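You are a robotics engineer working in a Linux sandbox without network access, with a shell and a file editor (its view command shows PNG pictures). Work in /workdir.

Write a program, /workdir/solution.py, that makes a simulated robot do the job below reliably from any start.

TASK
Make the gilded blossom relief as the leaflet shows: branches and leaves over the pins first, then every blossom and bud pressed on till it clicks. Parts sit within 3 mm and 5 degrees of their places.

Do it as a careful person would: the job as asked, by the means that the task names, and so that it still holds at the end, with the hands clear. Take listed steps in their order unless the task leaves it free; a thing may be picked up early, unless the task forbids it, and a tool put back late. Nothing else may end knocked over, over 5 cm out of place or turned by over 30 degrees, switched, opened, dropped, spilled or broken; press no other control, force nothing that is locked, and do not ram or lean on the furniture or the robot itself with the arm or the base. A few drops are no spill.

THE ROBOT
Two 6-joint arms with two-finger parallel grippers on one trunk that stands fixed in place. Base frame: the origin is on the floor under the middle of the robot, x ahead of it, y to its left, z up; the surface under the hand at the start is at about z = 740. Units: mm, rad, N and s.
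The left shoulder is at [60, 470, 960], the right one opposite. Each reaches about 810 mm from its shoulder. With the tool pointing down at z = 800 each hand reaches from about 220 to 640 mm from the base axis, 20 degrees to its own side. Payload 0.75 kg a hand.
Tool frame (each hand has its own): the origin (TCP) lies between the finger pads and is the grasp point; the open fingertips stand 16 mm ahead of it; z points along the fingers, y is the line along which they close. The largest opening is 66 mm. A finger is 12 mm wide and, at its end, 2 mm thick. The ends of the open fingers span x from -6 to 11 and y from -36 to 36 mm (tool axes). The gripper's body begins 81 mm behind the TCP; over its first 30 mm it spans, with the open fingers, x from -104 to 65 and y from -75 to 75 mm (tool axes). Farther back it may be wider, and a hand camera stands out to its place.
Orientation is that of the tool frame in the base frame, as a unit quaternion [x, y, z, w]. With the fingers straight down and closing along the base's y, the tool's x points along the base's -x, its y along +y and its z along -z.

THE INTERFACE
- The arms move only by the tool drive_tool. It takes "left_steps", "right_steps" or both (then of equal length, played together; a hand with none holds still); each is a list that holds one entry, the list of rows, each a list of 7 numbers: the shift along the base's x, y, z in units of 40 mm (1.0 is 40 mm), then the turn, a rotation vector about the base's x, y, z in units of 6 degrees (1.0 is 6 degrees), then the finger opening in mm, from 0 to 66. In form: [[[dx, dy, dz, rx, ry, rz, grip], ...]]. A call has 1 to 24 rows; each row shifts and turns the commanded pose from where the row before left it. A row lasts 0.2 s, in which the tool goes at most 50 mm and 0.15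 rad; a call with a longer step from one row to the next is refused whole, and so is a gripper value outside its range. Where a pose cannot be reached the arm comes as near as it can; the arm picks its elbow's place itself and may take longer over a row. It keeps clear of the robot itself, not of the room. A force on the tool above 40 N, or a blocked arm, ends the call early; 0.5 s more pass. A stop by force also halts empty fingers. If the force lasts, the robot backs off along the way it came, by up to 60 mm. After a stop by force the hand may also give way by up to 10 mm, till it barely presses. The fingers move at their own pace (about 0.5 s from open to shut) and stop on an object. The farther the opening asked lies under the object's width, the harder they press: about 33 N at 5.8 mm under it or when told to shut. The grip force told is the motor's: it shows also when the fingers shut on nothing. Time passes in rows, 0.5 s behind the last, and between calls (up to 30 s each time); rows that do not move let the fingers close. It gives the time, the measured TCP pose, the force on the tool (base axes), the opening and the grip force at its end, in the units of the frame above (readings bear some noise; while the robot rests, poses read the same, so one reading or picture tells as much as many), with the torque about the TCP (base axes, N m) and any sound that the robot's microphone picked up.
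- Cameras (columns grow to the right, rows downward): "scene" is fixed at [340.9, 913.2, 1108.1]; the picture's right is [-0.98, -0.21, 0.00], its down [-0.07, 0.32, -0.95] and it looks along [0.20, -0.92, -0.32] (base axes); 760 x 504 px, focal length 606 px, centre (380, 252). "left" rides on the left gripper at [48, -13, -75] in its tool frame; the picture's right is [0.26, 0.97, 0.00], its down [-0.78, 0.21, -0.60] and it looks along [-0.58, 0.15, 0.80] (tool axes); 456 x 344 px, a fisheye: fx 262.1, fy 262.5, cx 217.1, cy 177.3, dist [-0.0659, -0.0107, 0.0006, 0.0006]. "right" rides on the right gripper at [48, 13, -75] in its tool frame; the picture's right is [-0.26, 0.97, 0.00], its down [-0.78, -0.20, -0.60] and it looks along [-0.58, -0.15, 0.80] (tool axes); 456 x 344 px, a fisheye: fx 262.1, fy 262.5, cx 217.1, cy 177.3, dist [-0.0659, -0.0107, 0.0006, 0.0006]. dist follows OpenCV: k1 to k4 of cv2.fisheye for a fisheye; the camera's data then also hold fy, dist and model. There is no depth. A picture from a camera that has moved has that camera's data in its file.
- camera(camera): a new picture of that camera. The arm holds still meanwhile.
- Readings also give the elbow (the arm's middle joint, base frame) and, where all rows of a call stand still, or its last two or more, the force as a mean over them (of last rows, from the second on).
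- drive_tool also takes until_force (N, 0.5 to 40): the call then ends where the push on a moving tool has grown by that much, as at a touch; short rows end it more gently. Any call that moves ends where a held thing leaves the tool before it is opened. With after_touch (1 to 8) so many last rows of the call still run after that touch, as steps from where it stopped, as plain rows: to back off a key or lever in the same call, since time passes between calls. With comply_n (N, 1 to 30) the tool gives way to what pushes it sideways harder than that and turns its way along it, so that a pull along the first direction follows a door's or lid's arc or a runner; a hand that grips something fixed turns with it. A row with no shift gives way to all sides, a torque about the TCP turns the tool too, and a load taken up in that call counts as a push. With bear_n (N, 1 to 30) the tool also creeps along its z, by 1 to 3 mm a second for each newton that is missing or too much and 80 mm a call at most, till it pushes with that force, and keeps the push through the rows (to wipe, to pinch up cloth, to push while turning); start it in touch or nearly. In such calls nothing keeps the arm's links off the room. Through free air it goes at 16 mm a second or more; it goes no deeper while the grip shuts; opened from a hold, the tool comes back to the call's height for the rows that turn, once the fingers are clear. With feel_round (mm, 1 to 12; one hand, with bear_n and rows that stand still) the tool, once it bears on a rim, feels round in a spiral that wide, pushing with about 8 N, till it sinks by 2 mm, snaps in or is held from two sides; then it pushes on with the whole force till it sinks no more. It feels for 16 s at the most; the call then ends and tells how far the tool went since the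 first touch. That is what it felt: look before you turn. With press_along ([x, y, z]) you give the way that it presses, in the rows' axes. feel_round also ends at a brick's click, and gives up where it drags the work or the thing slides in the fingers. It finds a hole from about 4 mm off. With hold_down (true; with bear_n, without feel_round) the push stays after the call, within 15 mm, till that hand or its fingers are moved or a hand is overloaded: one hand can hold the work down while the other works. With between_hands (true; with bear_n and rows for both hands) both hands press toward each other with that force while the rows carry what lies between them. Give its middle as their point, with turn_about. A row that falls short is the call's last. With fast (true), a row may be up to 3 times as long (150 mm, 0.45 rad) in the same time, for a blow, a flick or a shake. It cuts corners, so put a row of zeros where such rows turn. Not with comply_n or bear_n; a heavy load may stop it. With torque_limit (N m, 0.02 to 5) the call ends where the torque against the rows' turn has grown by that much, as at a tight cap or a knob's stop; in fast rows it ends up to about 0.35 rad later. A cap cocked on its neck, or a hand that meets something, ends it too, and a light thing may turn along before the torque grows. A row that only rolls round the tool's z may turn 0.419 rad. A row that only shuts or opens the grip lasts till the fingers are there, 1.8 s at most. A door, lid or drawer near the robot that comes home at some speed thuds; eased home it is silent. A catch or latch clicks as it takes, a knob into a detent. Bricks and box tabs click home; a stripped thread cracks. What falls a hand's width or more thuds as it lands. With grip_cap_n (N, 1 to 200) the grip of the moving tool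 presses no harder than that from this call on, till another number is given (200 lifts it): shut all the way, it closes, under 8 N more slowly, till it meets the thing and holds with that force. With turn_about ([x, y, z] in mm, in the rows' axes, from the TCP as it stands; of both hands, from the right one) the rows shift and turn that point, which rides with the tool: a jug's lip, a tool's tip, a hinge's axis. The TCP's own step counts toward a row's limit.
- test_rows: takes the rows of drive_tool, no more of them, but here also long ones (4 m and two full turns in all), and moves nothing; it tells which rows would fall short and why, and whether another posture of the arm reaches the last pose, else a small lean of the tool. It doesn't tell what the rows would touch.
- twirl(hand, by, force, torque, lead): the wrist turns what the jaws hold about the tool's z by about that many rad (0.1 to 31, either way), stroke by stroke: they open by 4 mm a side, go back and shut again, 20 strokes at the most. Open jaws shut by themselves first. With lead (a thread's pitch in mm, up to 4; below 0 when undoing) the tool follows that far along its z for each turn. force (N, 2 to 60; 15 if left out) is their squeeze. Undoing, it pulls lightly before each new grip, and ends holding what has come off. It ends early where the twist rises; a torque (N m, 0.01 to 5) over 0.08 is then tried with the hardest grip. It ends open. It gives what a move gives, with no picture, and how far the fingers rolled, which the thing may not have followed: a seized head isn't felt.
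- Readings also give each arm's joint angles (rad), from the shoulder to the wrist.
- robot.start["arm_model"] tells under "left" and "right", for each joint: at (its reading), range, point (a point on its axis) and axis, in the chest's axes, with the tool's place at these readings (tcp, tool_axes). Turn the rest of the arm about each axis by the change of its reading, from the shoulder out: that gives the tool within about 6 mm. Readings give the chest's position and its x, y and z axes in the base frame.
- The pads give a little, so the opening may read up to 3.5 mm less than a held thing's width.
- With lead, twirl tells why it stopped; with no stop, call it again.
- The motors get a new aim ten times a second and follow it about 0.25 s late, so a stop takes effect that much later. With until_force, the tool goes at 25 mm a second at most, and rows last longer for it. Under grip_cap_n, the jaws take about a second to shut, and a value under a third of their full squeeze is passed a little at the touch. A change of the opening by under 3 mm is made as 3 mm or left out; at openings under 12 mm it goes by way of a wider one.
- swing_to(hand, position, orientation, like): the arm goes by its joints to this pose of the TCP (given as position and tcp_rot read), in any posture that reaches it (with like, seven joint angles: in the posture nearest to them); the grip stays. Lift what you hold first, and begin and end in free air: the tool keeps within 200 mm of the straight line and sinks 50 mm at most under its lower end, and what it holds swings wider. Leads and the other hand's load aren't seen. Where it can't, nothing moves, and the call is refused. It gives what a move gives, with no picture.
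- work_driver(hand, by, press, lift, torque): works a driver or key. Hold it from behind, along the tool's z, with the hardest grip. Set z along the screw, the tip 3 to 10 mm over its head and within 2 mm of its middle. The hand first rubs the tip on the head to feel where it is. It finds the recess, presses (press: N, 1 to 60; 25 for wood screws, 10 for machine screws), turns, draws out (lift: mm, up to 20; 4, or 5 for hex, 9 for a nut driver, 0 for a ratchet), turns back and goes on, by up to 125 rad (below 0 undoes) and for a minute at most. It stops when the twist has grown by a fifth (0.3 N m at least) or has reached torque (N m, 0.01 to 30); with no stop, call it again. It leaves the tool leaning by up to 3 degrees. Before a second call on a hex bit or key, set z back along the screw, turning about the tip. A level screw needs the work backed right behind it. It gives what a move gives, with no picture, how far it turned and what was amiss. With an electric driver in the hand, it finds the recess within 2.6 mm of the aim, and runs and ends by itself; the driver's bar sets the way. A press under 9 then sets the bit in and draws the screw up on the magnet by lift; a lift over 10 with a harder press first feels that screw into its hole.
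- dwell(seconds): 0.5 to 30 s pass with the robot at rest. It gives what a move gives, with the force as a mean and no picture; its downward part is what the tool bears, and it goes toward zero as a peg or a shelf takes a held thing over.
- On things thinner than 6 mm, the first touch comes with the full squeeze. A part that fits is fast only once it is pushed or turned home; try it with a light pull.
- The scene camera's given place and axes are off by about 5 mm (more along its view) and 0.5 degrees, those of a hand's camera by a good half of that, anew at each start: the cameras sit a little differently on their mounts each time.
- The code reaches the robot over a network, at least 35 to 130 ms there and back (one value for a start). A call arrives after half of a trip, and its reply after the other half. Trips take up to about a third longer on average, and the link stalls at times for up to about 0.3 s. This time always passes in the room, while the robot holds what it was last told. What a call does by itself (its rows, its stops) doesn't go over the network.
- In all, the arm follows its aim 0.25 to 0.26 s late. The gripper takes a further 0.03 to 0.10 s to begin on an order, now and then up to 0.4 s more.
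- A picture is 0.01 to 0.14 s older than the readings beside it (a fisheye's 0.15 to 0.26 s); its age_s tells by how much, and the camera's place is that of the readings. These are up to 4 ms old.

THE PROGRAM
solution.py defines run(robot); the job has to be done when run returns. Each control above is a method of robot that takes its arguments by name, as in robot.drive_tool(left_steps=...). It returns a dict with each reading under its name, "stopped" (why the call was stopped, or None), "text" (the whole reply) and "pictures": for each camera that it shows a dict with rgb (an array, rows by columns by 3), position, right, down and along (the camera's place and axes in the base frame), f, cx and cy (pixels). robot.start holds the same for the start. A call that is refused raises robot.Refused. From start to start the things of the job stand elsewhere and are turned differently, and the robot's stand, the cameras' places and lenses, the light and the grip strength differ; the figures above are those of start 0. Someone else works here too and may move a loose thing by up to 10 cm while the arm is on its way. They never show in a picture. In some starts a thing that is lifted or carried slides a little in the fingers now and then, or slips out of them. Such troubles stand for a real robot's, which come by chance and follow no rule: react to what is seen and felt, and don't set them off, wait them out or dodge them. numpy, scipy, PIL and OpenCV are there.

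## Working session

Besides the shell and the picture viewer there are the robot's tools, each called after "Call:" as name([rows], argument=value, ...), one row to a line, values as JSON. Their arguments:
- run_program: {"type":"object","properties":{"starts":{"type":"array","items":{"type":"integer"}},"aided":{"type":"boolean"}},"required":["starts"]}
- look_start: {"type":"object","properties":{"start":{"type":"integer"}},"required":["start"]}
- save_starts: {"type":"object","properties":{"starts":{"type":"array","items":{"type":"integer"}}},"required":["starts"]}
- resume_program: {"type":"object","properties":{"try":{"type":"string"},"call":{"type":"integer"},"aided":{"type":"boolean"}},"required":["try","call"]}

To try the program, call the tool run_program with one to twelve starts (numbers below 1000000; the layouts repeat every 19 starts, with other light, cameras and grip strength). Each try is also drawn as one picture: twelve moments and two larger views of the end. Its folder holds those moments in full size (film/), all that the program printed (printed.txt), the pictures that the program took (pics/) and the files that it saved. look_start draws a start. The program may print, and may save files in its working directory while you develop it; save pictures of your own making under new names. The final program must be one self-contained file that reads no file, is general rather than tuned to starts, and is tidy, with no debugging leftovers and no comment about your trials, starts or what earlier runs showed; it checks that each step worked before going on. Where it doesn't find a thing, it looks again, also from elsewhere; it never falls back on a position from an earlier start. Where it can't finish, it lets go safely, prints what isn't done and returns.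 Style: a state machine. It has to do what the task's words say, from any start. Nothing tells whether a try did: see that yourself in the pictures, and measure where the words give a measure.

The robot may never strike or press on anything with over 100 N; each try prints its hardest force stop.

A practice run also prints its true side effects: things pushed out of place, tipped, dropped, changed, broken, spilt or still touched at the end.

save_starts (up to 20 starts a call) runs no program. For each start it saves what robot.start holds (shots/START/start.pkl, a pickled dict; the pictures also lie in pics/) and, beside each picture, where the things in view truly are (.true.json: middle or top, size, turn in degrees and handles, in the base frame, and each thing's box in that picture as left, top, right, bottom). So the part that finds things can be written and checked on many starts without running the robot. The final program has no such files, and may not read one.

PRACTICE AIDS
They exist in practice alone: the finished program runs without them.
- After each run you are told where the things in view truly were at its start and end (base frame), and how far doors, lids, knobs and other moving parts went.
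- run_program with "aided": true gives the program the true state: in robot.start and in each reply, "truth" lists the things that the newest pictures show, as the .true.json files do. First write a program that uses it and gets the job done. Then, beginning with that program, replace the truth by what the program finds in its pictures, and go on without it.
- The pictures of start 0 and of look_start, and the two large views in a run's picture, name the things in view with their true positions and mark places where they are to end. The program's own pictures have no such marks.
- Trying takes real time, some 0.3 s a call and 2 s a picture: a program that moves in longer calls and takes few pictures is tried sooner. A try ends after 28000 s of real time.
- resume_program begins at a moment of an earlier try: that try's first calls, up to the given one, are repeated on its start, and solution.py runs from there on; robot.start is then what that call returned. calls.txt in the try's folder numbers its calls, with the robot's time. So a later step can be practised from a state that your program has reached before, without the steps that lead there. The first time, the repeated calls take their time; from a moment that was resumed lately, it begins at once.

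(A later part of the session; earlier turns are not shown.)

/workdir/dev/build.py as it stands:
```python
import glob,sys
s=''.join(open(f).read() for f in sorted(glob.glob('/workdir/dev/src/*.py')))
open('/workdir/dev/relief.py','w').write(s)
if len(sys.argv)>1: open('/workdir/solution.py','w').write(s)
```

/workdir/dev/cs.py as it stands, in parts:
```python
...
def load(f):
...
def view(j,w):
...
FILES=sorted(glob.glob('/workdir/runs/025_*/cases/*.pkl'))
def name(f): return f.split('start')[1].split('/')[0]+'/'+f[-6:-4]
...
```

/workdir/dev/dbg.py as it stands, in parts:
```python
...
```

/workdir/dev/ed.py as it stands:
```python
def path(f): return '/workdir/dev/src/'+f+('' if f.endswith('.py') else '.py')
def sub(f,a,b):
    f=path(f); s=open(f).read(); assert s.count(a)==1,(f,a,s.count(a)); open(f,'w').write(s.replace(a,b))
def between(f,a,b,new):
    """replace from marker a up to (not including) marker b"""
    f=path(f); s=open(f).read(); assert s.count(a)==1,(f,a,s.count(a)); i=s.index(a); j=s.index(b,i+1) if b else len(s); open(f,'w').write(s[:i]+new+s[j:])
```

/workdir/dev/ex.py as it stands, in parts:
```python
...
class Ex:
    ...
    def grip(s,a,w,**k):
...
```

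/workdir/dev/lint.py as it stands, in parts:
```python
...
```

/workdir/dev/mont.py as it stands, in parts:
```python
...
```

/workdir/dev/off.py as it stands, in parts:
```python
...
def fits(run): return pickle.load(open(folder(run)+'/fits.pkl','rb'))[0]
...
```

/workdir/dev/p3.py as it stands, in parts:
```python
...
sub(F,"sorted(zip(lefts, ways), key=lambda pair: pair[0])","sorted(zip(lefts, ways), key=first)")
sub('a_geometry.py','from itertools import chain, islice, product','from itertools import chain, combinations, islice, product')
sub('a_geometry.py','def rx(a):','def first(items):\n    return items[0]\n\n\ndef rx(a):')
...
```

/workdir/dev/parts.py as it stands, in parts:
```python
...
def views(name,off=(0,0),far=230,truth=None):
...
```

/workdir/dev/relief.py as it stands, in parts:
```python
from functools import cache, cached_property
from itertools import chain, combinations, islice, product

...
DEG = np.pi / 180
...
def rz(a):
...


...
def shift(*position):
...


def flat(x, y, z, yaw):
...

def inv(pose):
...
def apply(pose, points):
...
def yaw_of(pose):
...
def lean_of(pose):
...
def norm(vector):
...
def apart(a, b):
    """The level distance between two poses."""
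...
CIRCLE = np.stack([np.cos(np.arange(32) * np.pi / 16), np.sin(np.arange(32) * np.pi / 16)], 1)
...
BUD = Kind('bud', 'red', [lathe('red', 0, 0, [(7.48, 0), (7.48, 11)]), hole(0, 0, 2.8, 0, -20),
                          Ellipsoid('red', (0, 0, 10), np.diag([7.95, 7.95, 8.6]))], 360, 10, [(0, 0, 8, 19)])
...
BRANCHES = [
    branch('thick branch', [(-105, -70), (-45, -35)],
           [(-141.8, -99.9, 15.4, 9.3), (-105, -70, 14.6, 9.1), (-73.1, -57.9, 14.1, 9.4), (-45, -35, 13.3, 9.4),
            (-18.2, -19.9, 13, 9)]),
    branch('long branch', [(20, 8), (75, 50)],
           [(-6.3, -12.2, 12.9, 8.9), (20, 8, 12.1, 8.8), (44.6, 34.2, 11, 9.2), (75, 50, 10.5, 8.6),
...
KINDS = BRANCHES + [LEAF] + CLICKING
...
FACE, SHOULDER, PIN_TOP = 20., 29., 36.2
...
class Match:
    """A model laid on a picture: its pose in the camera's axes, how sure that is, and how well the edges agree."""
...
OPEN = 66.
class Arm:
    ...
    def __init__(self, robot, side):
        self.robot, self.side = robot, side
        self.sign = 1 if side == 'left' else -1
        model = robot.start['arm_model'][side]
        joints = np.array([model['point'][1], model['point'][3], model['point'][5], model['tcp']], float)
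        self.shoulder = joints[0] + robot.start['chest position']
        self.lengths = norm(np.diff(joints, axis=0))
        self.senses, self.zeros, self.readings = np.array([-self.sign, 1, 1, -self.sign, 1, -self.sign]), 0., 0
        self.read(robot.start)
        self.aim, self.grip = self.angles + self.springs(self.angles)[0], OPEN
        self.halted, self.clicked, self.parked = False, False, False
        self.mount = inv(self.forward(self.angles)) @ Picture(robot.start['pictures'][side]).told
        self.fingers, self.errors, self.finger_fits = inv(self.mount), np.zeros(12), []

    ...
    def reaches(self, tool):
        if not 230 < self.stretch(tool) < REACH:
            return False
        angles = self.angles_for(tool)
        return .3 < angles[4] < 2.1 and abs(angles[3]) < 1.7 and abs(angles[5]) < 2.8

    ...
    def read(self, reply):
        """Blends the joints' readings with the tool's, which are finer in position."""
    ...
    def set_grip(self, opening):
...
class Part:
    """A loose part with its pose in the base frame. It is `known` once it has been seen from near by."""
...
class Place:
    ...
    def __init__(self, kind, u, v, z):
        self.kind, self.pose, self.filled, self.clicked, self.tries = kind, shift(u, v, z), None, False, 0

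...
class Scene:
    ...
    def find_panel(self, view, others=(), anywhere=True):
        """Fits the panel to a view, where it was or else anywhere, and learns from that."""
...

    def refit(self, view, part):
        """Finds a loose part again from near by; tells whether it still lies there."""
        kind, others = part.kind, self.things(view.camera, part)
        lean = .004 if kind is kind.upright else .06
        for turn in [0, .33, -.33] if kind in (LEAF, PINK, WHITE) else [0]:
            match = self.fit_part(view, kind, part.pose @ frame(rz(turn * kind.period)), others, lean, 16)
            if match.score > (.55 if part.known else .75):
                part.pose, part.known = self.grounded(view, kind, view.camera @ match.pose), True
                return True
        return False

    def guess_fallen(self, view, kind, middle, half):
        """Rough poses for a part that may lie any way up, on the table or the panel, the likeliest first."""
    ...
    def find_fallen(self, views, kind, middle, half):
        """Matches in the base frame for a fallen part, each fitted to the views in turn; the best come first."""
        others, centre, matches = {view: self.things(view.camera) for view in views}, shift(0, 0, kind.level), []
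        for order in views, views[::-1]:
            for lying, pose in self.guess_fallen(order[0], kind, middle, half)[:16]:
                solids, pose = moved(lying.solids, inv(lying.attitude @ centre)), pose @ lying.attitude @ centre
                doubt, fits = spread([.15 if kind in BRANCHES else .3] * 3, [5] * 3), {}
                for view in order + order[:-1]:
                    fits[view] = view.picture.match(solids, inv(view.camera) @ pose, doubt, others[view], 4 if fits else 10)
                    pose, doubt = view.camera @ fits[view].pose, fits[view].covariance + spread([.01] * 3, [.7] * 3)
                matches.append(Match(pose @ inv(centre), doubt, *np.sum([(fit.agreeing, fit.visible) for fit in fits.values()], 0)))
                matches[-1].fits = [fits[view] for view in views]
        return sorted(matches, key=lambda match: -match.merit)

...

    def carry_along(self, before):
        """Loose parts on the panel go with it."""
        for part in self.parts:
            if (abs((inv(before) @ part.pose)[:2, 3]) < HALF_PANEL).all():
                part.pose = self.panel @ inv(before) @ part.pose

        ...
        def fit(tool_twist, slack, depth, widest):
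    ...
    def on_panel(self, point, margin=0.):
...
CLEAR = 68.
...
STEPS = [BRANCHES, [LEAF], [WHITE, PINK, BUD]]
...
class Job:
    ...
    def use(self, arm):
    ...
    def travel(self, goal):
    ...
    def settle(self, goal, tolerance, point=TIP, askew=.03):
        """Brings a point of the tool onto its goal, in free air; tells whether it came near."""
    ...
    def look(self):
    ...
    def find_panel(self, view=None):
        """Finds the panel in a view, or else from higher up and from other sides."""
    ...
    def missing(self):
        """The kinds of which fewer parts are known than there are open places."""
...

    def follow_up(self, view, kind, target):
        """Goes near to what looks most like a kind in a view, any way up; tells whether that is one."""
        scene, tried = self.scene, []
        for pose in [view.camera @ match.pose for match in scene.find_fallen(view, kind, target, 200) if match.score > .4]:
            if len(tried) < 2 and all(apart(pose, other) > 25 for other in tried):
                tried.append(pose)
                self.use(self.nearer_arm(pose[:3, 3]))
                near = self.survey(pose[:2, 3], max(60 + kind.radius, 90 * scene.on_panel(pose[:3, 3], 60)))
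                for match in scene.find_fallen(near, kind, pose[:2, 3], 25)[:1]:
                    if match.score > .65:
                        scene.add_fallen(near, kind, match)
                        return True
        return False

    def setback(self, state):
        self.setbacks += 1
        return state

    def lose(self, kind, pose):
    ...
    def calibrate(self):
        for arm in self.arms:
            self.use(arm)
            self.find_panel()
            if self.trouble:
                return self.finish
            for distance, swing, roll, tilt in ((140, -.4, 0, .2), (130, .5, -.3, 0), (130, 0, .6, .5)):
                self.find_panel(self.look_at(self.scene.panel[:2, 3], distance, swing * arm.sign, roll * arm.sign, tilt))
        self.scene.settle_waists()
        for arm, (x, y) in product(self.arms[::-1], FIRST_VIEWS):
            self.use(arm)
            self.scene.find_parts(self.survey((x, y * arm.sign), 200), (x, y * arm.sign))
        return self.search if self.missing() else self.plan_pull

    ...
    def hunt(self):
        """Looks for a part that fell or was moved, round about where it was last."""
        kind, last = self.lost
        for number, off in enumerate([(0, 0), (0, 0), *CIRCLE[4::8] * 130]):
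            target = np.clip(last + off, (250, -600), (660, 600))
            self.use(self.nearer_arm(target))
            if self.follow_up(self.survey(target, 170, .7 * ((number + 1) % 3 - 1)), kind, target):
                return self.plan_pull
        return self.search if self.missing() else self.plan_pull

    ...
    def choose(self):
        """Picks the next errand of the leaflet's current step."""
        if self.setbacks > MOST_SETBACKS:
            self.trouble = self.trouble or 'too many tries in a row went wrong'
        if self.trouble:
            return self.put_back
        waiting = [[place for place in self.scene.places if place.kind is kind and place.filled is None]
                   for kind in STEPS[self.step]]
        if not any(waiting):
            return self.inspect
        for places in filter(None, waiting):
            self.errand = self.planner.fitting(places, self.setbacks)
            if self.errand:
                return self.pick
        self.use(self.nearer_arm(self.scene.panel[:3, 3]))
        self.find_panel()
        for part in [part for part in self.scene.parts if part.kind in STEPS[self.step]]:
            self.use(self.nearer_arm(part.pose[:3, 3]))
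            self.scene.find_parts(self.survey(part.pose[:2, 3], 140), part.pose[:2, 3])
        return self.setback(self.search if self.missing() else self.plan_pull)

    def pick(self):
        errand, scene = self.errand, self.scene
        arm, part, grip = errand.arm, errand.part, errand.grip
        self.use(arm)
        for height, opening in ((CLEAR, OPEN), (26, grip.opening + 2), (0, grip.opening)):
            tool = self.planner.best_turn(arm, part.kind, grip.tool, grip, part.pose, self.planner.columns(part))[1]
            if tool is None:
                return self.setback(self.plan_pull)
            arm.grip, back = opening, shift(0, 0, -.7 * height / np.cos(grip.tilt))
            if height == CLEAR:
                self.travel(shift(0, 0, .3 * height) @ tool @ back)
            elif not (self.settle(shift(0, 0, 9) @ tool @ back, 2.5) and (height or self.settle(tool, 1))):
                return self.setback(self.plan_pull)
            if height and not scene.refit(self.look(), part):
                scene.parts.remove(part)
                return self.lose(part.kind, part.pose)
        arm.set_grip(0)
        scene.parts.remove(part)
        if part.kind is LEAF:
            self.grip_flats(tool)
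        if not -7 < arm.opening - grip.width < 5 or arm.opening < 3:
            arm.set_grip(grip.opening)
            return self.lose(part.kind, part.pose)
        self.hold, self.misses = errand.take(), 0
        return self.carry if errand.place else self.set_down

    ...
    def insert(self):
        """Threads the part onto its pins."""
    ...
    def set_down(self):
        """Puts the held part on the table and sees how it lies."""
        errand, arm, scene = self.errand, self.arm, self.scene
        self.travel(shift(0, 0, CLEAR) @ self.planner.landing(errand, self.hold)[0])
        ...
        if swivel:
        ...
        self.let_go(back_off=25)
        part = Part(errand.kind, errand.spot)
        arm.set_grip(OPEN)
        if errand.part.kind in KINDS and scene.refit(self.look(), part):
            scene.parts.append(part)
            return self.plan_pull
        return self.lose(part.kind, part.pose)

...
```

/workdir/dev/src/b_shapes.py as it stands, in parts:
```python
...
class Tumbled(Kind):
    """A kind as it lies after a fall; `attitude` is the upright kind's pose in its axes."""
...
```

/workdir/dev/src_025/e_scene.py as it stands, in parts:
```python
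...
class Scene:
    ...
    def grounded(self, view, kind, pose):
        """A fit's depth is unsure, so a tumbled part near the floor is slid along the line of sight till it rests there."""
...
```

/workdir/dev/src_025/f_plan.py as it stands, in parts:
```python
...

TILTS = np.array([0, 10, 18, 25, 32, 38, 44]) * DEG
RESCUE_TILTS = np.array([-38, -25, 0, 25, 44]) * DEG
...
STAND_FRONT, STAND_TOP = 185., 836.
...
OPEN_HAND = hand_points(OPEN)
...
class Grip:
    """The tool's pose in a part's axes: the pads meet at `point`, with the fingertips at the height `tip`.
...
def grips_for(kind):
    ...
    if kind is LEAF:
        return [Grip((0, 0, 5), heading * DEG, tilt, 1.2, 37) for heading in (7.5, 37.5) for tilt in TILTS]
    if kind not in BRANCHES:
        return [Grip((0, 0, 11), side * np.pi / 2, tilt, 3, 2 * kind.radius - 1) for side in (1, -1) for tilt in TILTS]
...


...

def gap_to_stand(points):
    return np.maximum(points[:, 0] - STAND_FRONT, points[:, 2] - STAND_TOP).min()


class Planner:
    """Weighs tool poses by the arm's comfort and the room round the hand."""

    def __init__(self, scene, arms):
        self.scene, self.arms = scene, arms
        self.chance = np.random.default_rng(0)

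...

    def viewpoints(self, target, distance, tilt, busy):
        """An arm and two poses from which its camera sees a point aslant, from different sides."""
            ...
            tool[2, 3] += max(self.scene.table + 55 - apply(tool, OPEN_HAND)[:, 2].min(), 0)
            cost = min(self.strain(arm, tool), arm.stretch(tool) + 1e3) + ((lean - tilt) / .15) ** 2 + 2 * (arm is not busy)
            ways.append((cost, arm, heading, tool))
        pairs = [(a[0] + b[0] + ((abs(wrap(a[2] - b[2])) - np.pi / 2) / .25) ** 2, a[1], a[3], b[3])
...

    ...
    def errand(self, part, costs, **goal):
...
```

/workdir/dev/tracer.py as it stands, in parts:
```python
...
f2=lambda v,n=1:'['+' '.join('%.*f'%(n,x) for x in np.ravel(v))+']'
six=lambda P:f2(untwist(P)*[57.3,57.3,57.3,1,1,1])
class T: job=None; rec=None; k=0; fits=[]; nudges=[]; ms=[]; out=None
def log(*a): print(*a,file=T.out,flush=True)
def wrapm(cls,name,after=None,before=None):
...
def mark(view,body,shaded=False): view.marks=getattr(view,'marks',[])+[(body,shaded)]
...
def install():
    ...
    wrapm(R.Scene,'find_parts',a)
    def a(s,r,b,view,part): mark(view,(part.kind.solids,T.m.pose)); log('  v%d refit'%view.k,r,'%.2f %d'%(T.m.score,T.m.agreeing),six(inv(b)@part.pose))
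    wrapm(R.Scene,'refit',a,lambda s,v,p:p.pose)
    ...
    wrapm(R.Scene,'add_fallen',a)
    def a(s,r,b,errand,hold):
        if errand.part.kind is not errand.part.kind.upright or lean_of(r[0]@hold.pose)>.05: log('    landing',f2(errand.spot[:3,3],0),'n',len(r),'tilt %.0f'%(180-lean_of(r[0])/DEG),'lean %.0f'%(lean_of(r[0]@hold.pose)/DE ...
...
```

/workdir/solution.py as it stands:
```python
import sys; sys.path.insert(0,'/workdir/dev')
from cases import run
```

```bash
cd /workdir/dev; cat > /tmp/e.py <<'E'
import sys; sys.path.insert(0,'/workdir/dev')
from ed import *
sub('e_scene','''        for order in views, views[::-1]:
            for lying, pose in self.guess_fallen(order[0], kind, middle, half)[:16]:''','''        for order in permutations(views):
            for lying, pose in self.guess_fallen(order[0], kind, middle, half)[:32 // len(views)]:''')
sub('a_geometry','islice, product','islice, permutations, product')
E
python3 /tmp/e.py; python3 build.py
cat > id2.py <<'E'
from cs import *
from multiprocessing import Pool
def one(f):
    j,kind,last,wide,near,t=load(f); s=j.scene; t0=time.time()
    at=None if t is None or t['centre'][2]<700 else np.array(t['centre'])+np.r_[j.true_off,0]
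    if at is None and kind is not BUD or at is not None and norm(at-last)>200: return
    out=[]
    for w in wide:
        ms=s.find_fallen([view(j,w)],kind,last,200); tops=[]
        for m in ms:
            if all(apart(m.pose,o.pose)>25 for o in tops): tops.append(m)
        out.append(' '.join('%s%.2f/%d'%('*' if at is not None and norm(apply(m.pose,[0,0,5])[:2]-at[:2])<20 else '' if at is not None else f2(m.pose[:2,3],0),m.score,m.agreeing) for m in tops[:3 if at is not None else 2]))
    return '%s %s %s | %s %.0fs'%(name(f),kind.name[:2],'%s%3d'%('P' if s.on_panel(at) else 'T',t['tilt']) if t else '',' | '.join(out),time.time()-t0)
if __name__=='__main__':
    fs=[f for f in FILES if len(sys.argv)<2 or name(f) in sys.argv[1:]]
    with Pool(2) as p:
        for r in p.imap(one,fs):
            if r: print(r,flush=True)
E
OMP_NUM_THREADS=1 timeout 570 python3 id2.py > /tmp/id2.txt; cat /tmp/id2.txt
```

```text
14/00 bu  | [197 -53]0.88/51 [239 14]0.00/0 | [190 -55]0.82/40 [187 -99]0.00/0 4s
14/01 lo T180 | *0.92/272 0.52/113 0.37/116 | *0.95/287 0.45/107 0.36/101 14s
14/02 bu  | [341 -111]0.88/42 [196 -54]0.55/32 | [339 -113]0.89/42 [190 -52]0.78/40 4s
14/03 fo T  0 | *0.94/272 0.55/124 0.41/98 | *0.88/258 0.45/107 0.38/93 8s
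14/04 le T  0 | *0.91/78 | *0.91/70 7s
14/05 be T  5 | *0.58/91 0.70/62 0.53/51 | *0.61/118 0.60/63 0.54/50 8s
14/06 th T  8 | *0.85/184 *0.50/90 0.45/96 | *0.84/173 0.44/92 *0.41/83 9s
14/07 le T  0 | *0.94/85 | *0.91/50 6s
14/08 le T  0 | *0.89/85 | *0.88/63 6s
14/09 bu  | [292 -330]0.92/49 [413 -260]0.00/0 | [284 -326]0.91/48 [285 -301]0.00/0 4s
14/11 wh T180 | *0.95/76 | *0.94/72 10s
14/12 wh T 41 | *0.84/48 0.32/17 0.16/10 | *0.86/55 6s
14/13 pi T180 | 0.94/67 *0.89/63 | *0.94/60 5s
15/00 bu  | [322 -502]0.90/45 [496 -310]0.00/0 | [655 -293]0.90/35 [587 -264]0.00/0 4s
15/02 bu  | [238 -392]0.92/48 [325 -503]0.88/43 | [238 -389]0.92/47 [331 -500]0.92/47 4s
15/03 pi T180 | *0.94/60 | *0.93/66 7s
15/04 pi T 49 | *0.82/41 | *0.74/20 0.65/15 11s
15/05 pi P180 | *0.85/56 | *0.92/61 11s
15/06 wh T180 | *0.95/76 | *0.94/65 7s
15/07 wh T  0 | *0.96/85 | *0.95/75 13s
15/08 wh P  0 | *0.94/82 0.23/6 | *0.95/75 0.38/25 12s
15/12 wh P 40 | *0.88/60 | *0.95/73 0.38/22 *0.37/22 12s
16/00 bu  | [281 -115]0.92/49 | [280 -119]0.93/54 5s
16/01 th P180 | *0.47/112 0.41/96 0.28/56 | *0.95/225 *0.51/111 14s
16/02 le T  0 | *0.64/47 | *0.61/55 10s
16/03 lo T173 | 0.79/211 *0.35/85 0.36/74 | *0.67/187 0.28/69 0.21/56 10s
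16/04 bu  | [281 -119]0.93/54 [331 -96]0.92/45 | [280 -121]0.93/54 [333 -100]0.92/48 4s
16/05 fo T177 | *0.79/148 0.48/76 0.46/70 | *0.59/159 0.59/69 0.51/72 7s
16/07 bu  | [231 -418]0.92/47 [391 -327]0.00/0 | [233 -407]0.89/48 [515 -578]0.00/0 3s
16/12 wh T  0 | 0.95/70 | 0.95/70 5s
16/13 wh T  0 | 0.92/61 | 0.95/70 5s
17/00 bu  | [325 -77]0.92/45 [293 35]0.00/0 | [325 -76]0.93/50 5s
17/01 bu  | [325 -78]0.89/41 [254 -51]0.00/0 | [323 -73]0.81/43 5s
17/02 bu  | [325 -77]0.88/52 [391 13]0.89/47 | [385 15]0.90/43 [325 -82]0.85/34 5s
17/03 wh P180 | 0.34/23 | *0.94/73 12s
17/04 wh T180 | *0.95/75 | *0.89/64 12s
17/05 wh T  0 | *0.91/61 *0.39/26 | *0.95/79 12s
17/06 wh T 41 | *0.94/67 | *0.89/67 7s
17/07 wh T 41 | 0.84/21 0.50/15 0.37/18 | 0.77/24 0.33/21 7s
17/08 pi T  0 | *0.92/69 | *0.84/61 6s
17/09 pi T180 | *0.83/60 | 0.22/7 0.00/0 10s
18/00 bu  | [391 -107]0.91/42 [452 -291]0.00/0 | [393 -99]0.86/43 [324 -272]0.00/0 5s
18/01 bu  | [391 -96]0.88/36 | [324 -269]0.81/17 5s
18/02 bu  | [356 -148]0.88/45 [390 -99]0.88/38 | [356 -143]0.92/48 [392 -94]0.91/40 5s
18/03 wh P 41 | *0.94/63 *0.42/23 0.18/6 | *0.81/44 0.49/22 0.34/24 11s
18/04 pi P  0 | *0.95/72 | *0.93/67 10s
18/05 pi T  0 | *0.92/68 | *0.93/69 6s
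18/07 wh T180 | *0.94/58 | *0.95/75 11s
18/08 wh T 41 | *0.86/63 0.23/19 | *0.86/56 12s
18/09 wh T180 | *0.95/72 | *0.95/73 7s
18/11 wh T180 | *0.95/74 | *0.94/67 *0.39/21 7s
18/12 pi P180 | *0.93/64 | *0.91/60 11s
21/00 bu  | [383 -462]0.92/48 [497 -403]0.00/0 | [386 -450]0.92/45 [493 -408]0.00/0 3s
21/01 bu  | [351 -475]0.92/49 [389 -458]0.89/41 | [351 -472]0.93/50 [387 -452]0.90/46 4s
21/02 bu  | [387 -453]0.92/46 [351 -468]0.89/47 | [352 -473]0.91/49 [385 -462]0.91/40 3s
21/04 pi P 48 | *0.90/70 | *0.93/70 0.43/21 11s
21/05 wh T180 | *0.94/67 0.39/27 0.25/16 | *0.71/47 0.15/8 12s
21/06 wh T 90 | 0.50/9 | *0.36/21 0.25/7 0.00/0 10s
21/08 wh P180 | *0.90/70 0.29/27 | *0.95/74 11s
21/09 wh P180 | *0.91/74 | *0.94/68 11s
21/10 wh P 89 | *0.75/38 0.34/22 0.30/17 | *0.81/46 0.39/30 0.40/26 12s
21/11 pi P160 | *0.75/43 | *0.89/59 10s
23/01 bu  | [451 -450]0.93/50 [699 -315]0.88/37 | [445 -449]0.91/51 [698 -319]0.83/29 3s
23/02 bu  | [453 -449]0.92/48 [548 -362]0.86/49 | [549 -365]0.85/47 [450 -452]0.62/24 4s
23/04 pi T  0 | *0.91/63 | *0.92/66 6s
23/05 pi T 48 | *0.90/65 | *0.87/52 10s
23/06 wh P180 | *0.92/70 | *0.92/70 12s
23/08 wh T180 | *0.95/72 | *0.95/71 7s
23/10 wh T180 | *0.95/71 | *0.74/46 0.25/14 7s
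23/12 pi P 57 | *0.94/72 0.93/69 | *0.94/60 0.72/60 10s
27/00 bu  | [343 -351]0.92/46 [467 -356]0.00/0 | [337 -344]0.86/38 [250 -445]0.00/0 3s
27/01 bu  | [298 -150]0.87/48 [378 -214]0.00/0 | [301 -151]0.92/49 [380 -215]0.00/0 5s
27/02 bu  | [301 -150]0.92/46 [310 -85]0.88/43 | [309 -84]0.91/49 [298 -150]0.85/50 5s
27/03 wh T 43 | 0.42/10 0.27/6 | 0.79/15 0.38/9 11s
27/04 wh P164 | *0.94/68 0.20/14 | *0.95/72 12s
27/06 wh P  2 | *0.92/58 0.21/17 | *0.92/66 13s
27/07 pi P180 | *0.92/70 | *0.94/68 0.86/67 11s
27/08 pi T180 | *0.90/65 | *0.94/60 6s
27/10 wh T180 | *0.95/74 | *0.95/69 0.92/69 12s
27/11 pi T  0 | *0.91/61 | *0.93/68 6s
```

```bash
cd /workdir/runs; grep -B3 "would meet" 02[2-5]*/trace.txt | grep -E "would meet|PICK|SET_DOWN|HUNT|SEARCH|SLIDE" | cut -c1-200; grep -h "joint 2 at" 02[2-5]*/trace.txt | wc -l;  grep -l "joint 2 at" 02[2-5]*/trace.txt; grep -E "^PICK" 02[3-5]*/trace.txt | grep -E "\-> \[" | sed -E 's/.*(left|right) ([a-z]+) [a-z]* ?\[/\1 \2 [/' | sort | awk '{print $1,$2,$3,$4,$7,$9,$10}' | column -c 200 | head -40
```

```text
025_start15/trace.txt:   #702 drive_tool None ["right hand out of reach, approached as far as the arm can: row 1 (row 1: the arm would meet the robot's body; short by 17.0 mm and 0.0 rad)"]
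025_start16/trace.txt:   #337 drive_tool None ["left hand out of reach, approached as far as the arm can: row 1 (row 1: the arm would meet the robot's body; short by 9.0 mm and 0.0 rad)"]
025_start17/trace.txt:   #596 drive_tool None ["right hand out of reach, approached as far as the arm can: row 1 (row 1: the arm would meet the robot's body; short by 17.0 mm and 0.0 rad)"]
025_start21/trace.txt:   #810 drive_tool None ["right hand out of reach, approached as far as the arm can: row 13 (row 13: the arm would meet the robot's body; short by 19.0 mm and 0.122 rad)"]
025_start21/trace.txt:   #813 drive_tool None ["right hand out of reach, approached as far as the arm can: row 3 (row 3: the arm would meet the robot's body; short by 12.0 mm and 0.122 rad)"]
025_start21/trace.txt:   #936 drive_tool None ["right hand out of reach, approached as far as the arm can: row 20 (row 20: the arm would meet the robot's body; short by 6.0 mm and 0.035 rad)"]
025_start21/trace.txt:   #939 drive_tool None ["right hand out of reach, approached as far as the arm can: row 1 (row 1: the arm would meet the robot's body; short by 11.0 mm and 0.122 rad)"]
025_start21/trace.txt:   #1056 drive_tool None ["right hand out of reach, approached as far as the arm can: row 1 (row 1: the arm would meet the robot's body; short by 29.0 mm and 0.017 rad)"]
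10
023_start6/trace.txt
025_start18/trace.txt
025_start28/trace.txtbash: column: command not found
```

```bash
cd /workdir/runs; grep -h -B2 "would meet" 025*/trace.txt | cut -c1-110 | grep -v "would meet\|drive_tool" | head -20; grep -hE "^PICK" 02[3-5]*/trace.txt | grep -E "\-> \[[^0]" | sed -E 's/.*sb[0-9]+ //; s/ (rosette|blossom|branch)//; s/ 7[34].\]/]/; s/left/L/; s/right/R/; s/tilt //' | sort | tr '\n' ';' | cut -c1-3500
```

```text
INJECT white blossom [330 -142 930] lean 109 True
--
INJECT forked branch [317 320 931] lean 110 False
--
INJECT bud [295 -125 926] lean 108 True
--
  v132 panel False 0.00 0 [360.5 -25.4 740.1 -86.8]  
--
  v158 panel False 0.00 0 [362.4 -26.6 740.5 -86.9]  
  v159 panel False 0.00 0 [362.4 -26.6 740.5 -86.9]  
  v160 panel False 0.00 0 [362.4 -26.6 740.5 -86.9]  
--
INJECT pink blossom [349 -95 924] lean 127 True
L bent [524 281] 0 -> [485 300];L leaf [665 156] 32 -> [385 175];L leaf [665 156] 38 -> [285 200];L leaf [680 99] 44 -> [285 200];L leaf [683 176] 38 -> [485 300];L leaf [685 177] 38 -> [285 200];L leaf [692 212] 32 -> [285 200];L leaf [694 163] 38 -> [285 200];L leaf [695 220] 38 -> [285 200];L leaf [698 196] 38 -> [285 200];L leaf [698 198] 38 -> [285 200];L leaf [700 178] 38 -> [285 200];L leaf [700 212] 38 -> [285 200];L leaf [700 224] 38 -> [485 300];L leaf [702 141] 44 -> [460 250];L leaf [702 240] 38 -> [485 300];L leaf [703 178] 44 -> [285 200];L leaf [704 188] 38 -> [285 200];L leaf [706 240] 38 -> [485 300];L leaf [709 250] 38 -> [485 300];L leaf [711 170] 44 -> [285 200];L leaf [713 208] 38 -> [485 300];L leaf [714 240] 38 -> [285 200];L leaf [715 209] 38 -> [485 300];L leaf [715 247] 38 -> [285 200];L leaf [715 260] 38 -> [285 200];L leaf [717 260] 38 -> [285 200];L leaf [718 270] 38 -> [285 200];L leaf [718 286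] 32 -> [510 350];L leaf [727 277] 38 -> [285 200];L leaf [730 325] 38 -> [285 200];L leaf [734 325] 38 -> [510 375];L leaf [735 279] 38 -> [510 350];L leaf [737 281] 38 -> [285 200];L leaf [738 326] 38 -> [510 375];L leaf [746 372] 38 -> [285 200];L leaf [752 390] 38 -> [335 175];L leaf [754 256] 44 -> [285 200];L leaf [755 256] 44 -> [285 200];L leaf [756 255] 44 -> [285 200];L leaf [756 256] 44 -> [285 200];L leaf [756 256] 44 -> [285 200];L leaf [756 257] 44 -> [285 200];L leaf [756 257] 44 -> [285 200];L leaf [757 255] 44 -> [285 200];L leaf [757 256] 44 -> [285 200];L leaf [757 257] 44 -> [285 200];L leaf [757 257] 44 -> [285 200];L leaf [761 300] 44 -> [335 175];L leaf [778 375] 44 -> [285 200];L leaf [778 380] 44 -> [285 200];L leaf [778 380] 44 -> [285 200];L leaf [780 377] 44 -> [285 200];L long [612 211] 18 -> [485 325];L thick [302 181] 0 -> [485 300];L thick [302 181] 0 -> [485 350];L thick [392 191] 0 -> [410 200];L thick [402 204] 0 -> [410 200];L thick [403 203] 0 -> [435 225];L thick [413 256] 0 -> [460 250];L tumbled leaf [314 -30 765] 25 -> [410 200] lean 162 w 37 cost 83.2;L tumbled leaf [314 -30 765] 25 -> [410 200] lean 163 w 37 cost 79.5;L tumbled leaf [316 -29 763] 38 -> [410 200] lean 162 w 37 cost 39.3;L tumbled leaf [316 -30 763] 38 -> [410 200] lean 163 w 37 cost 39.2;L tumbled leaf [378 -25 760] 44 -> [410 175] lean 175 w 37 cost 48.8;R pink [302 -180] 0 -> [485 -575];R pink [303 -181] 0 -> [410 -325];R pink [303 -181] 10 -> [485 -575];R pink [308 -182] 10 -> [485 -575];R pink [314 -188] 10 -> [485 -575];R pink [314 -189] 0 -> [485 -575];R pink [314 -189] 10 -> [485 -575];R pink [375 -180] 0 -> [385 -275];R pink [386 -144] 0 -> [510 -475];R pink [386 -144] 0 -> [510 -550];R pink [388 -169] 0 -> [510 -425];R pink [417 -191] 0 -> [460 -400];R pink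 [417 -192] 0 -> [460 -400];R pink [433 -229] 0 -> [460 -275];R pink [442 -209] 0 -> [510 -500];R pink [456 -206] 0 -> [510 -450];R pink [464 -199] 10 -> [510 -500];R pink [465 -200] 10 -> [510 -500];R pink [465 -200] 10 -> [510 -500];R pink [466 -177] 0 -> [510 -550];R pink [466 -200] 0 -> [485 -575];R pink [474 -180] 0 -> [435 -250];R pink [475 -180] 0 -> [435 -250];R pink [480 -196] 0 -> [510 -475];R pink [481 -194] 0 -> [385 -250];R pink [481 -194] 0 -> [385 -250];R pink [482 -189] 0 -> [535 -325];R pink [482 -197] 0 -> [510 -475];R pink [497 -188] 0 -> [510 -575];R pink [507 -183] 0 -> [510 -500];R pink [508 -183] 0 -> [510 -500];R pink [509 -207] 0 -> [510 -550];R pink [510 -206] 0 -> [510 -550];R pink [512 -141] 10 -> [510 -550];R pink [513 -
```

```bash
cd /workdir/dev; cat > /tmp/e.py <<'E'
import sys; sys.path.insert(0,'/workdir/dev')
from ed import *
between('e_scene',"                matches.append(Match(pose @ inv(centre)","    def carry_along",'''                pose = pose @ inv(centre)
                if self.rests(kind, pose):
                    matches.append(Match(pose, doubt, *np.sum([(fit.agreeing, fit.visible) for fit in fits.values()], 0)))
        return sorted(matches, key=lambda match: -match.merit)

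    def rests(self, kind, pose):
        points = apply(pose, kind.skin)
        return -8 < (points[:, 2] - self.table - FACE * self.on_panel(points, -3)).min() < 20

    def add_fallen(self, kind, pose):
        if lean_of(pose) < 6 * DEG and pose[2, 3] < self.table + 5:
            self.parts.append(Part(kind, flat(*pose[:3, 3], yaw_of(pose)), True))
        else:
            tumbled = Tumbled(kind, pose[:3, :3])
            self.parts.append(Part(tumbled, pose @ inv(tumbled.attitude), True))

''')
sub('e_scene',"lean = .004 if kind is kind.upright else .06","lean = .004 if kind is kind.upright else .02")
sub('e_scene',"self.grounded(view, kind, view.camera @ match.pose), True","view.camera @ match.pose, True")
sub('e_scene',"self.filled, self.clicked, self.tries = kind, shift(u, v, z), None, False, 0","self.filled, self.clicked = kind, shift(u, v, z), None, False")

sub('d_arm',"""        self.aim, self.grip = self.angles""","""        self.lowest = self.angles[1] + model['range'][1][1] - model['at'][1]
        self.aim, self.grip = self.angles""")
sub('d_arm',"return .3 < angles[4] < 2.1 and abs(angles[3]) < 1.7 and abs(angles[5]) < 2.8",
"return angles[1] < self.lowest - .012 and .3 < angles[4] < 2.1 and abs(angles[3]) < 1.7 and abs(angles[5]) < 2.8")
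sub('f_plan',"TILTS = np.array([0, 10, 18, 25, 32, 38, 44]) * DEG","TILTS = np.array([0, 10, 18, 25, 32, 38, 44, 49]) * DEG")
sub('f_plan',"""        return [Grip((0, 0, 5), heading * DEG, tilt, 1.2, 37) for heading in (7.5, 37.5) for tilt in TILTS]
""","""        ways = [(tilt, 0) for tilt in TILTS] + [(TILTS[-1], 4)]
        return [Grip(rz(heading) @ (-short, 0, 5), heading, tilt, 1.2, 37, short ** 2)
                for heading in (7.5 * DEG, 37.5 * DEG) for tilt, short in ways]
""")
sub('f_plan',"""def gap_to_stand(points):
    return np.maximum(points[:, 0] - STAND_FRONT, points[:, 2] - STAND_TOP).min()
""","""def gap_to_stand(points):
    return np.maximum(points[:, 0] - STAND_FRONT, points[:, 2] - STAND_TOP).min()


def stand_off(tool, height):
    \"\"\"A pose over a grip, drawn back along the fingers as far as the stand allows, so that the part is in view.\"\"\"
    poses = [shift(0, 0, height - back) @ tool @ shift(0, 0, -back / max(-tool[2, 2], .6))
             for back in (.7 * height, .35 * height, 0)]
    return next((pose for pose in poses if gap_to_stand(apply(pose, OPEN_HAND)) > 8), poses[-1])
""")
sub('f_plan',"""+ ((lean - tilt) / .15) ** 2 + 2 * (arm is not busy)
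            ways.append((cost, arm, heading, tool))""","""+ ((lean - tilt) / .15) ** 2
            ways.append((cost + 2 * (arm is not busy) + self.chance.uniform(0, setbacks), arm, heading, tool))""")
sub('f_plan',"def viewpoints(self, target, distance, tilt, busy):","def viewpoints(self, target, distance, tilt, busy, setbacks):")

between('g_job',"    def follow_up(self","    def setback(self",'''    def look_round(self, target, distance, tilt):
        """Views of a point from two sides, taken as they are asked for."""
        arm, *tools = self.planner.viewpoints(target, distance, tilt, self.arm, self.setbacks)
        for tool in tools:
            self.use(arm)
            arm.grip = OPEN
            self.travel(tool)
            view = self.look()
            self.scene.find_panel(view, anywhere=False)
            yield view

    def follow_up(self, view, kind, target):
        """Goes near to what looks most like a kind in a view, any way up; tells whether that is one."""
        tried, (distance, half) = [], (200, 40) if kind in BRANCHES else (175, 25)
        for match in self.scene.find_fallen([view], kind, target, 200):
            point = apply(match.pose, [0, 0, kind.level])
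            if match.score > .4 and len(tried) < 2 and all(norm(point - other) > 25 for other in tried):
                tried.append(point)
                for best in self.scene.find_fallen(list(self.look_round(point, distance, .35)), kind, point, half)[:1]:
                    if best.score > .62:
                        self.scene.add_fallen(kind, best.pose)
                        return True
        return False

''')
between('g_job',"        for number, off in enumerate([(0, 0), (0, 0)","        return self.search if self.missing() else self.plan_pull",'''        for off in (0, 0), *CIRCLE[4::8] * 160:
            target = np.r_[np.clip(last + off, (250, -600), (700, 600)), self.scene.table + 10]
            if any(self.follow_up(view, kind, target) for view in self.look_round(target, 290, .1)):
                return self.plan_pull
''')
between('g_job',"        for part in [part for part in self.scene.parts if part.kind in STEPS","    def pick(self",'''        stuck = [part for part in self.scene.parts if part.kind.upright in STEPS[self.step]]
        if self.missing() or not stuck:
            return self.setback(self.search)
        part = stuck[self.setbacks % len(stuck)]
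        self.scene.parts.remove(part)
        return self.lose(part.kind, part.pose)

''')
sub('g_job',"""            arm.grip, back = opening, shift(0, 0, -.7 * height / np.cos(grip.tilt))
            if height == CLEAR:
                self.travel(shift(0, 0, .3 * height) @ tool @ back)
            elif not (self.settle(shift(0, 0, 9) @ tool @ back, 2.5) and (height or self.settle(tool, 1))):
""","""            arm.grip, above = opening, stand_off(tool, height) if height else shift(0, 0, 9) @ tool
            if height == CLEAR:
                self.travel(above)
            elif not (self.settle(above, 2.5) and (height or self.settle(tool, 1))):
""")
sub('g_job',"(26, grip.opening + 2)","(27, grip.opening + 2)")
sub('g_job',"""        part = Part(errand.kind, errand.spot)
        arm.set_grip(OPEN)
        if errand.part.kind in KINDS and scene.refit(self.look(), part):
            scene.parts.append(part)
            return self.plan_pull
""","""        part, arm.grip = Part(errand.kind, errand.spot, True), OPEN
        if errand.part.kind in KINDS:
            self.travel(stand_off(tool, CLEAR))
            if scene.refit(self.look(), part, .7):
                scene.parts.append(part)
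                return self.plan_pull
""")
sub('e_scene',"def refit(self, view, part):","def refit(self, view, part, least):")
sub('e_scene',"if match.score > (.55 if part.known else .75):","if match.score > least:")
sub('g_job',"if height and not scene.refit(self.look(), part):","if height and not scene.refit(self.look(), part, .55 if part.known else .75):")
E
python3 /tmp/e.py; python3 build.py; python3 lint.py | grep -v long | head; grep -n "def viewpoints" -A14 src/f_plan.py
```

```text
undefined set()
unused ['_', '__str__']
attrs? ['as_matrix', 'as_rotvec', 'default_rng', 'drive_tool', 'from_matrix', 'from_quat', 'uniform']
233:    def viewpoints(self, target, distance, tilt, busy, setbacks):
234-        """An arm and two poses from which its camera sees a point aslant, from different sides."""
235-        ways = []
236-        for arm, heading, lean in product(self.arms, np.arange(16) * np.pi / 8, (0, .2, .35, .5, .7, .9)):
237-            turn = pointing(heading, lean)
238-            tool = frame(turn, target - turn @ apply(inv(arm.fingers), distance * np.array([0, -.2, .98])))
239-            tool[2, 3] += max(self.scene.table + 55 - apply(tool, OPEN_HAND)[:, 2].min(), 0)
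240-            cost = min(self.strain(arm, tool), arm.stretch(tool) + 1e3) + ((lean - tilt) / .15) ** 2
241-            ways.append((cost + 2 * (arm is not busy) + self.chance.uniform(0, setbacks), arm, heading, tool))
242-        pairs = [(a[0] + b[0] + ((abs(wrap(a[2] - b[2])) - np.pi / 2) / .25) ** 2, a[1], a[3], b[3])
243-                 for a, b in combinations(sorted(ways, key=first)[:50], 2) if a[1] is b[1]]
244-        return min(pairs, key=first)[1:]
245-
246-    def taking(self, part, setbacks=0):
247-        """The costs of taking a part; after setbacks they are shuffled a little, so that other grips get a turn."""
```

```bash
cd /workdir/dev; cat > /tmp/a.py <<'E'
import sys,glob,pickle; sys.path.insert(0,'/workdir/dev')
from dbg import *
rows={}
for d in sorted(glob.glob('/workdir/runs/02[2345]_*')):
    try: F=pickle.load(open(d+'/fits.pkl','rb'))[0]
    except Exception: continue
    last={}
    for x in F:
        if x['what']=='check' and x['good'] and x['kind']!='bud': last.setdefault((x['kind'],x['place']),[]).append(yaw_of(x['error'])/DEG)
    for (k,p),v in last.items(): rows.setdefault(k.split()[-1][:2]+k[:2]*('bl' in k),[]).append((abs(np.median(v)),d[-12:],p,np.round(v,1)))
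for k,v in rows.items():
    a=np.array([x[0] for x in v]); print(k,len(a),np.percentile(a,[50,90,99,100]),sorted(v,key=lambda x:-x[0])[:3])
E
python3 /tmp/a.py; cat drops.py
```

```text
br 110 [0.15 0.57 0.85 0.87] [(np.float64(0.8734522538023923), 's/023_start5', 3, array([0.6, 1.1, 1. , 0.7])), (np.float64(0.8565949651786801), '/025_start17', 3, array([0.5, 1. , 0.9])), (np.float64(0.7850968382729251), '/025_start23', 3, array([0.3, 1. , 0.8]))]
ro 67 [0.24 0.61 0.9  0.94] [(np.float64(0.941213883158042), 's/022_start8', 5, array([-1.2, -0.8, -0.9])), (np.float64(0.8769524514757476), 's/023_start4', 5, array([0.7, 0.9, 0.9])), (np.float64(0.8179907431902604), 's/023_start9', 4, array([-0.8, -0.9]))]
blwh 68 [0.38 1.48 2.44 2.78] [(np.float64(2.7773563096802656), 's/022_start8', 15, array([2.7, 2.9])), (np.float64(2.2763875232349253), '/023_start13', 15, array([2.2, 2.4])), (np.float64(1.7532976095835788), '/023_start13', 17, array([1.6, 1.9]))]
blpi 57 [0.43 1.28 1.54 1.57] [(np.float64(1.571032438620054), 's/023_start6', 10, array([1.6, 1.6])), (np.float64(1.5159376994184623), 's/023_start1', 14, array([-1.2, -1.8])), (np.float64(1.380539422804495), 's/023_start7', 10, array([1.4, 1.3]))]
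"""dev only: full runs in which the fingers are opened on purpose now and then"""
import tracer
from tracer import *
def inject(chance=.35,most=7,steep=100,panel_share=.4,kinds=None):
    rng=np.random.default_rng(int(abs(T.rec.start['left_position'][0]*977+T.rec.start['right_position'][1]*131)))
    carry=R.Job.carry; count=[0]; last=[None]
    def dropping(j):
        e=j.errand
        if count[0]>=most or rng.random()>chance or j.setbacks or (kinds and e.kind not in kinds): return carry(j)
        arm=j.arm; over=rng.random()<panel_share
        for _ in range(300):
            p=apply(j.scene.panel,[rng.uniform(-130,130),rng.uniform(-90,90),0]) if over else np.array([rng.uniform(300,520),arm.sign*rng.uniform(150,380),j.scene.table])
            tool=frame(rz(rng.uniform(-np.pi,np.pi))@ry(np.pi-rng.choice([-1,1])*rng.uniform(0,steep)*DEG)@rz(rng.uniform(-.6,.6)),p)
            tool=shift(0,0,j.scene.table+68-apply(tool,j.extremes())[:,2].min())@tool
            if j.planner.strain(arm,tool)<6 and gap_to_stand(apply(tool,OPEN_HAND))>30: break
        else: return carry(j)
        count[0]+=1; j.travel(tool); log('INJECT',e.kind.name,f2(tool[:3,3],0),'lean %.0f'%(lean_of(tool@j.hold.pose)/DEG),'panel' if over else 'table')
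        arm.set_grip(OPEN); arm.move([arm.tool()@shift(0,0,-30)]); raise R.Dropped
    dropping.__name__='carry'; R.Job.carry=dropping
def run(robot,**k):
    tracer.run(robot,lambda j:(inject(**k),j.run()))
```

```bash
cd /workdir/dev; python3 - <<'E'
s=open('tracer.py').read()
i=s.index("    def a(s,r,b,view,part): mark"); j=s.index("    def a(s,r,b,errand,hold):")
s=s[:i]+'''    def a(s,r,b,view,part,least): mark(view,(part.kind.solids,T.m.pose)); log('  v%d refit'%view.k,r,'%.2f %d'%(T.m.score,T.m.agreeing),six(inv(b)@part.pose))
    wrapm(R.Scene,'refit',a,lambda s,v,p,least:p.pose)
    def a(s,r,b,views,kind,middle,half):
        if r: mark(views[-1],(kind.bared,inv(views[-1].camera)@r[0].pose))
        ms=[]
        for m in r:
            if all(norm(m.pose[:3,2]-o.pose[:3,2])>.35 or apart(m.pose,o.pose)>10 for o in ms): ms.append(m)
        log('  v%d fallen%d %s:'%(views[-1].k,len(views),kind.name),' | '.join('%.2f %d %s lean %.0f'%(m.score,m.agreeing,f2(m.pose[:3,3]-[0,0,s.table],0),lean_of(m.pose)/DEG) for m in ms[:2]))
    wrapm(R.Scene,'find_fallen',a)
    def a(s,r,b,kind,P):
        p=s.parts[-1]; mid=apply(P,[0,0,kind.level])
        near=sorted([t for t in T.rec.truth or [] if t['name']==kind.name],key=lambda t:norm(np.array(t['centre'])[:2]-mid[:2]))[:1]
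        log('  ADDED',p.kind.name,f2(mid,0),'lean %.0f'%(lean_of(P)/DEG),'floor %.1f'%(p.pose[2,3]-s.table),'panel' if s.on_panel(mid) else '',*['TRUE %s tilt %s'%(f2(t['centre'],0),t.get('tilt')) for t in near])
    wrapm(R.Scene,'add_fallen',a)
'''+s[j:]
open('tracer.py','w').write(s)
E
cat > ev <<'E'
#!/bin/bash
# events round drops
grep -E "INJECT|fallen2|ADDED|^PICK.*(lean|upright)|refit False|settle failed|^(SEARCH|REOPEN|PRESS_HOME|WITHDRAW|TWIST)|#.*(drive_tool).*(reach|force|left the)" /workdir/runs/$1/trace.txt | sed -E 's/ \| .*//; s/\[0.0 0.0 0.0 0.0 0.0 0.0\]//; s/( rosette| blossom| branch|tumbled )//g; s/floor //; s/ \[[-0-9. ]*\]$//; s/ t[0-9]+ / /' | awk '/fallen2/{l=$1" "$4;next} /ADDED/{print l,$0; l=""; next} {if(l)print l" (rejected)"; l=""; print}' | cut -c1-${2:-130}
E
cat > ../solution.py <<'E'
import sys
sys.path.insert(0,'/workdir/dev')
import drops
def run(robot): drops.run(robot,chance=.4,most=8,steep=90)
E
cat sol_trace.py; cat sm.py
```

```text
import sys; sys.path.insert(0,'/workdir/dev')
from tracer import run
import sys,glob,re,collections
for d in sorted(glob.glob('/workdir/runs/%s*'%sys.argv[1]),key=lambda d:(d[:18],int(d.split('start')[1]))):
    L=open(d+'/trace.txt').read().split('\n'); c=collections.Counter(); kind=None; ev=[]
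    for l in L:
        w=l.split(' ')
        if l[:1].isupper():
            c[w[0]]+=1
            if w[0]=='PICK': kind=w[5][:2]
            if w[0] not in 'CALIBRATE PLAN_PULL CHOOSE PICK CARRY ALIGN INSERT FASTEN CHECK GAUGE SLIDE INSPECT PUT_BACK PLAN_PUSH FINISH SET_DOWN'.split(): ev.append('%s:%s%s'%(w[0][:4].lower(),kind,w[1] if w[0]!='WITHDRAW' else ''))
        if 'refit False' in l: ev.append('refit-'+kind)
        if 'settle failed' in l: ev.append('settle')
        if 'held' in l and '*' in l: c['slid']+=1
        if ' check ' in l and 'False' in l: c['badcheck']+=1
    out=[]
    for e in ev:
        if out and out[-1][0]==e: out[-1][1]+=1
        else: out.append([e,1])
    print(d.split('/')[-1],'picks',c['PICK'],'down',c['SET_DOWN'],'slides',c['SLIDE'],'slid',c['slid'],'badcheck',c['badcheck'],' '.join(e+('*%d'%n if n>1 else '') for e,n in out)[:600])
```

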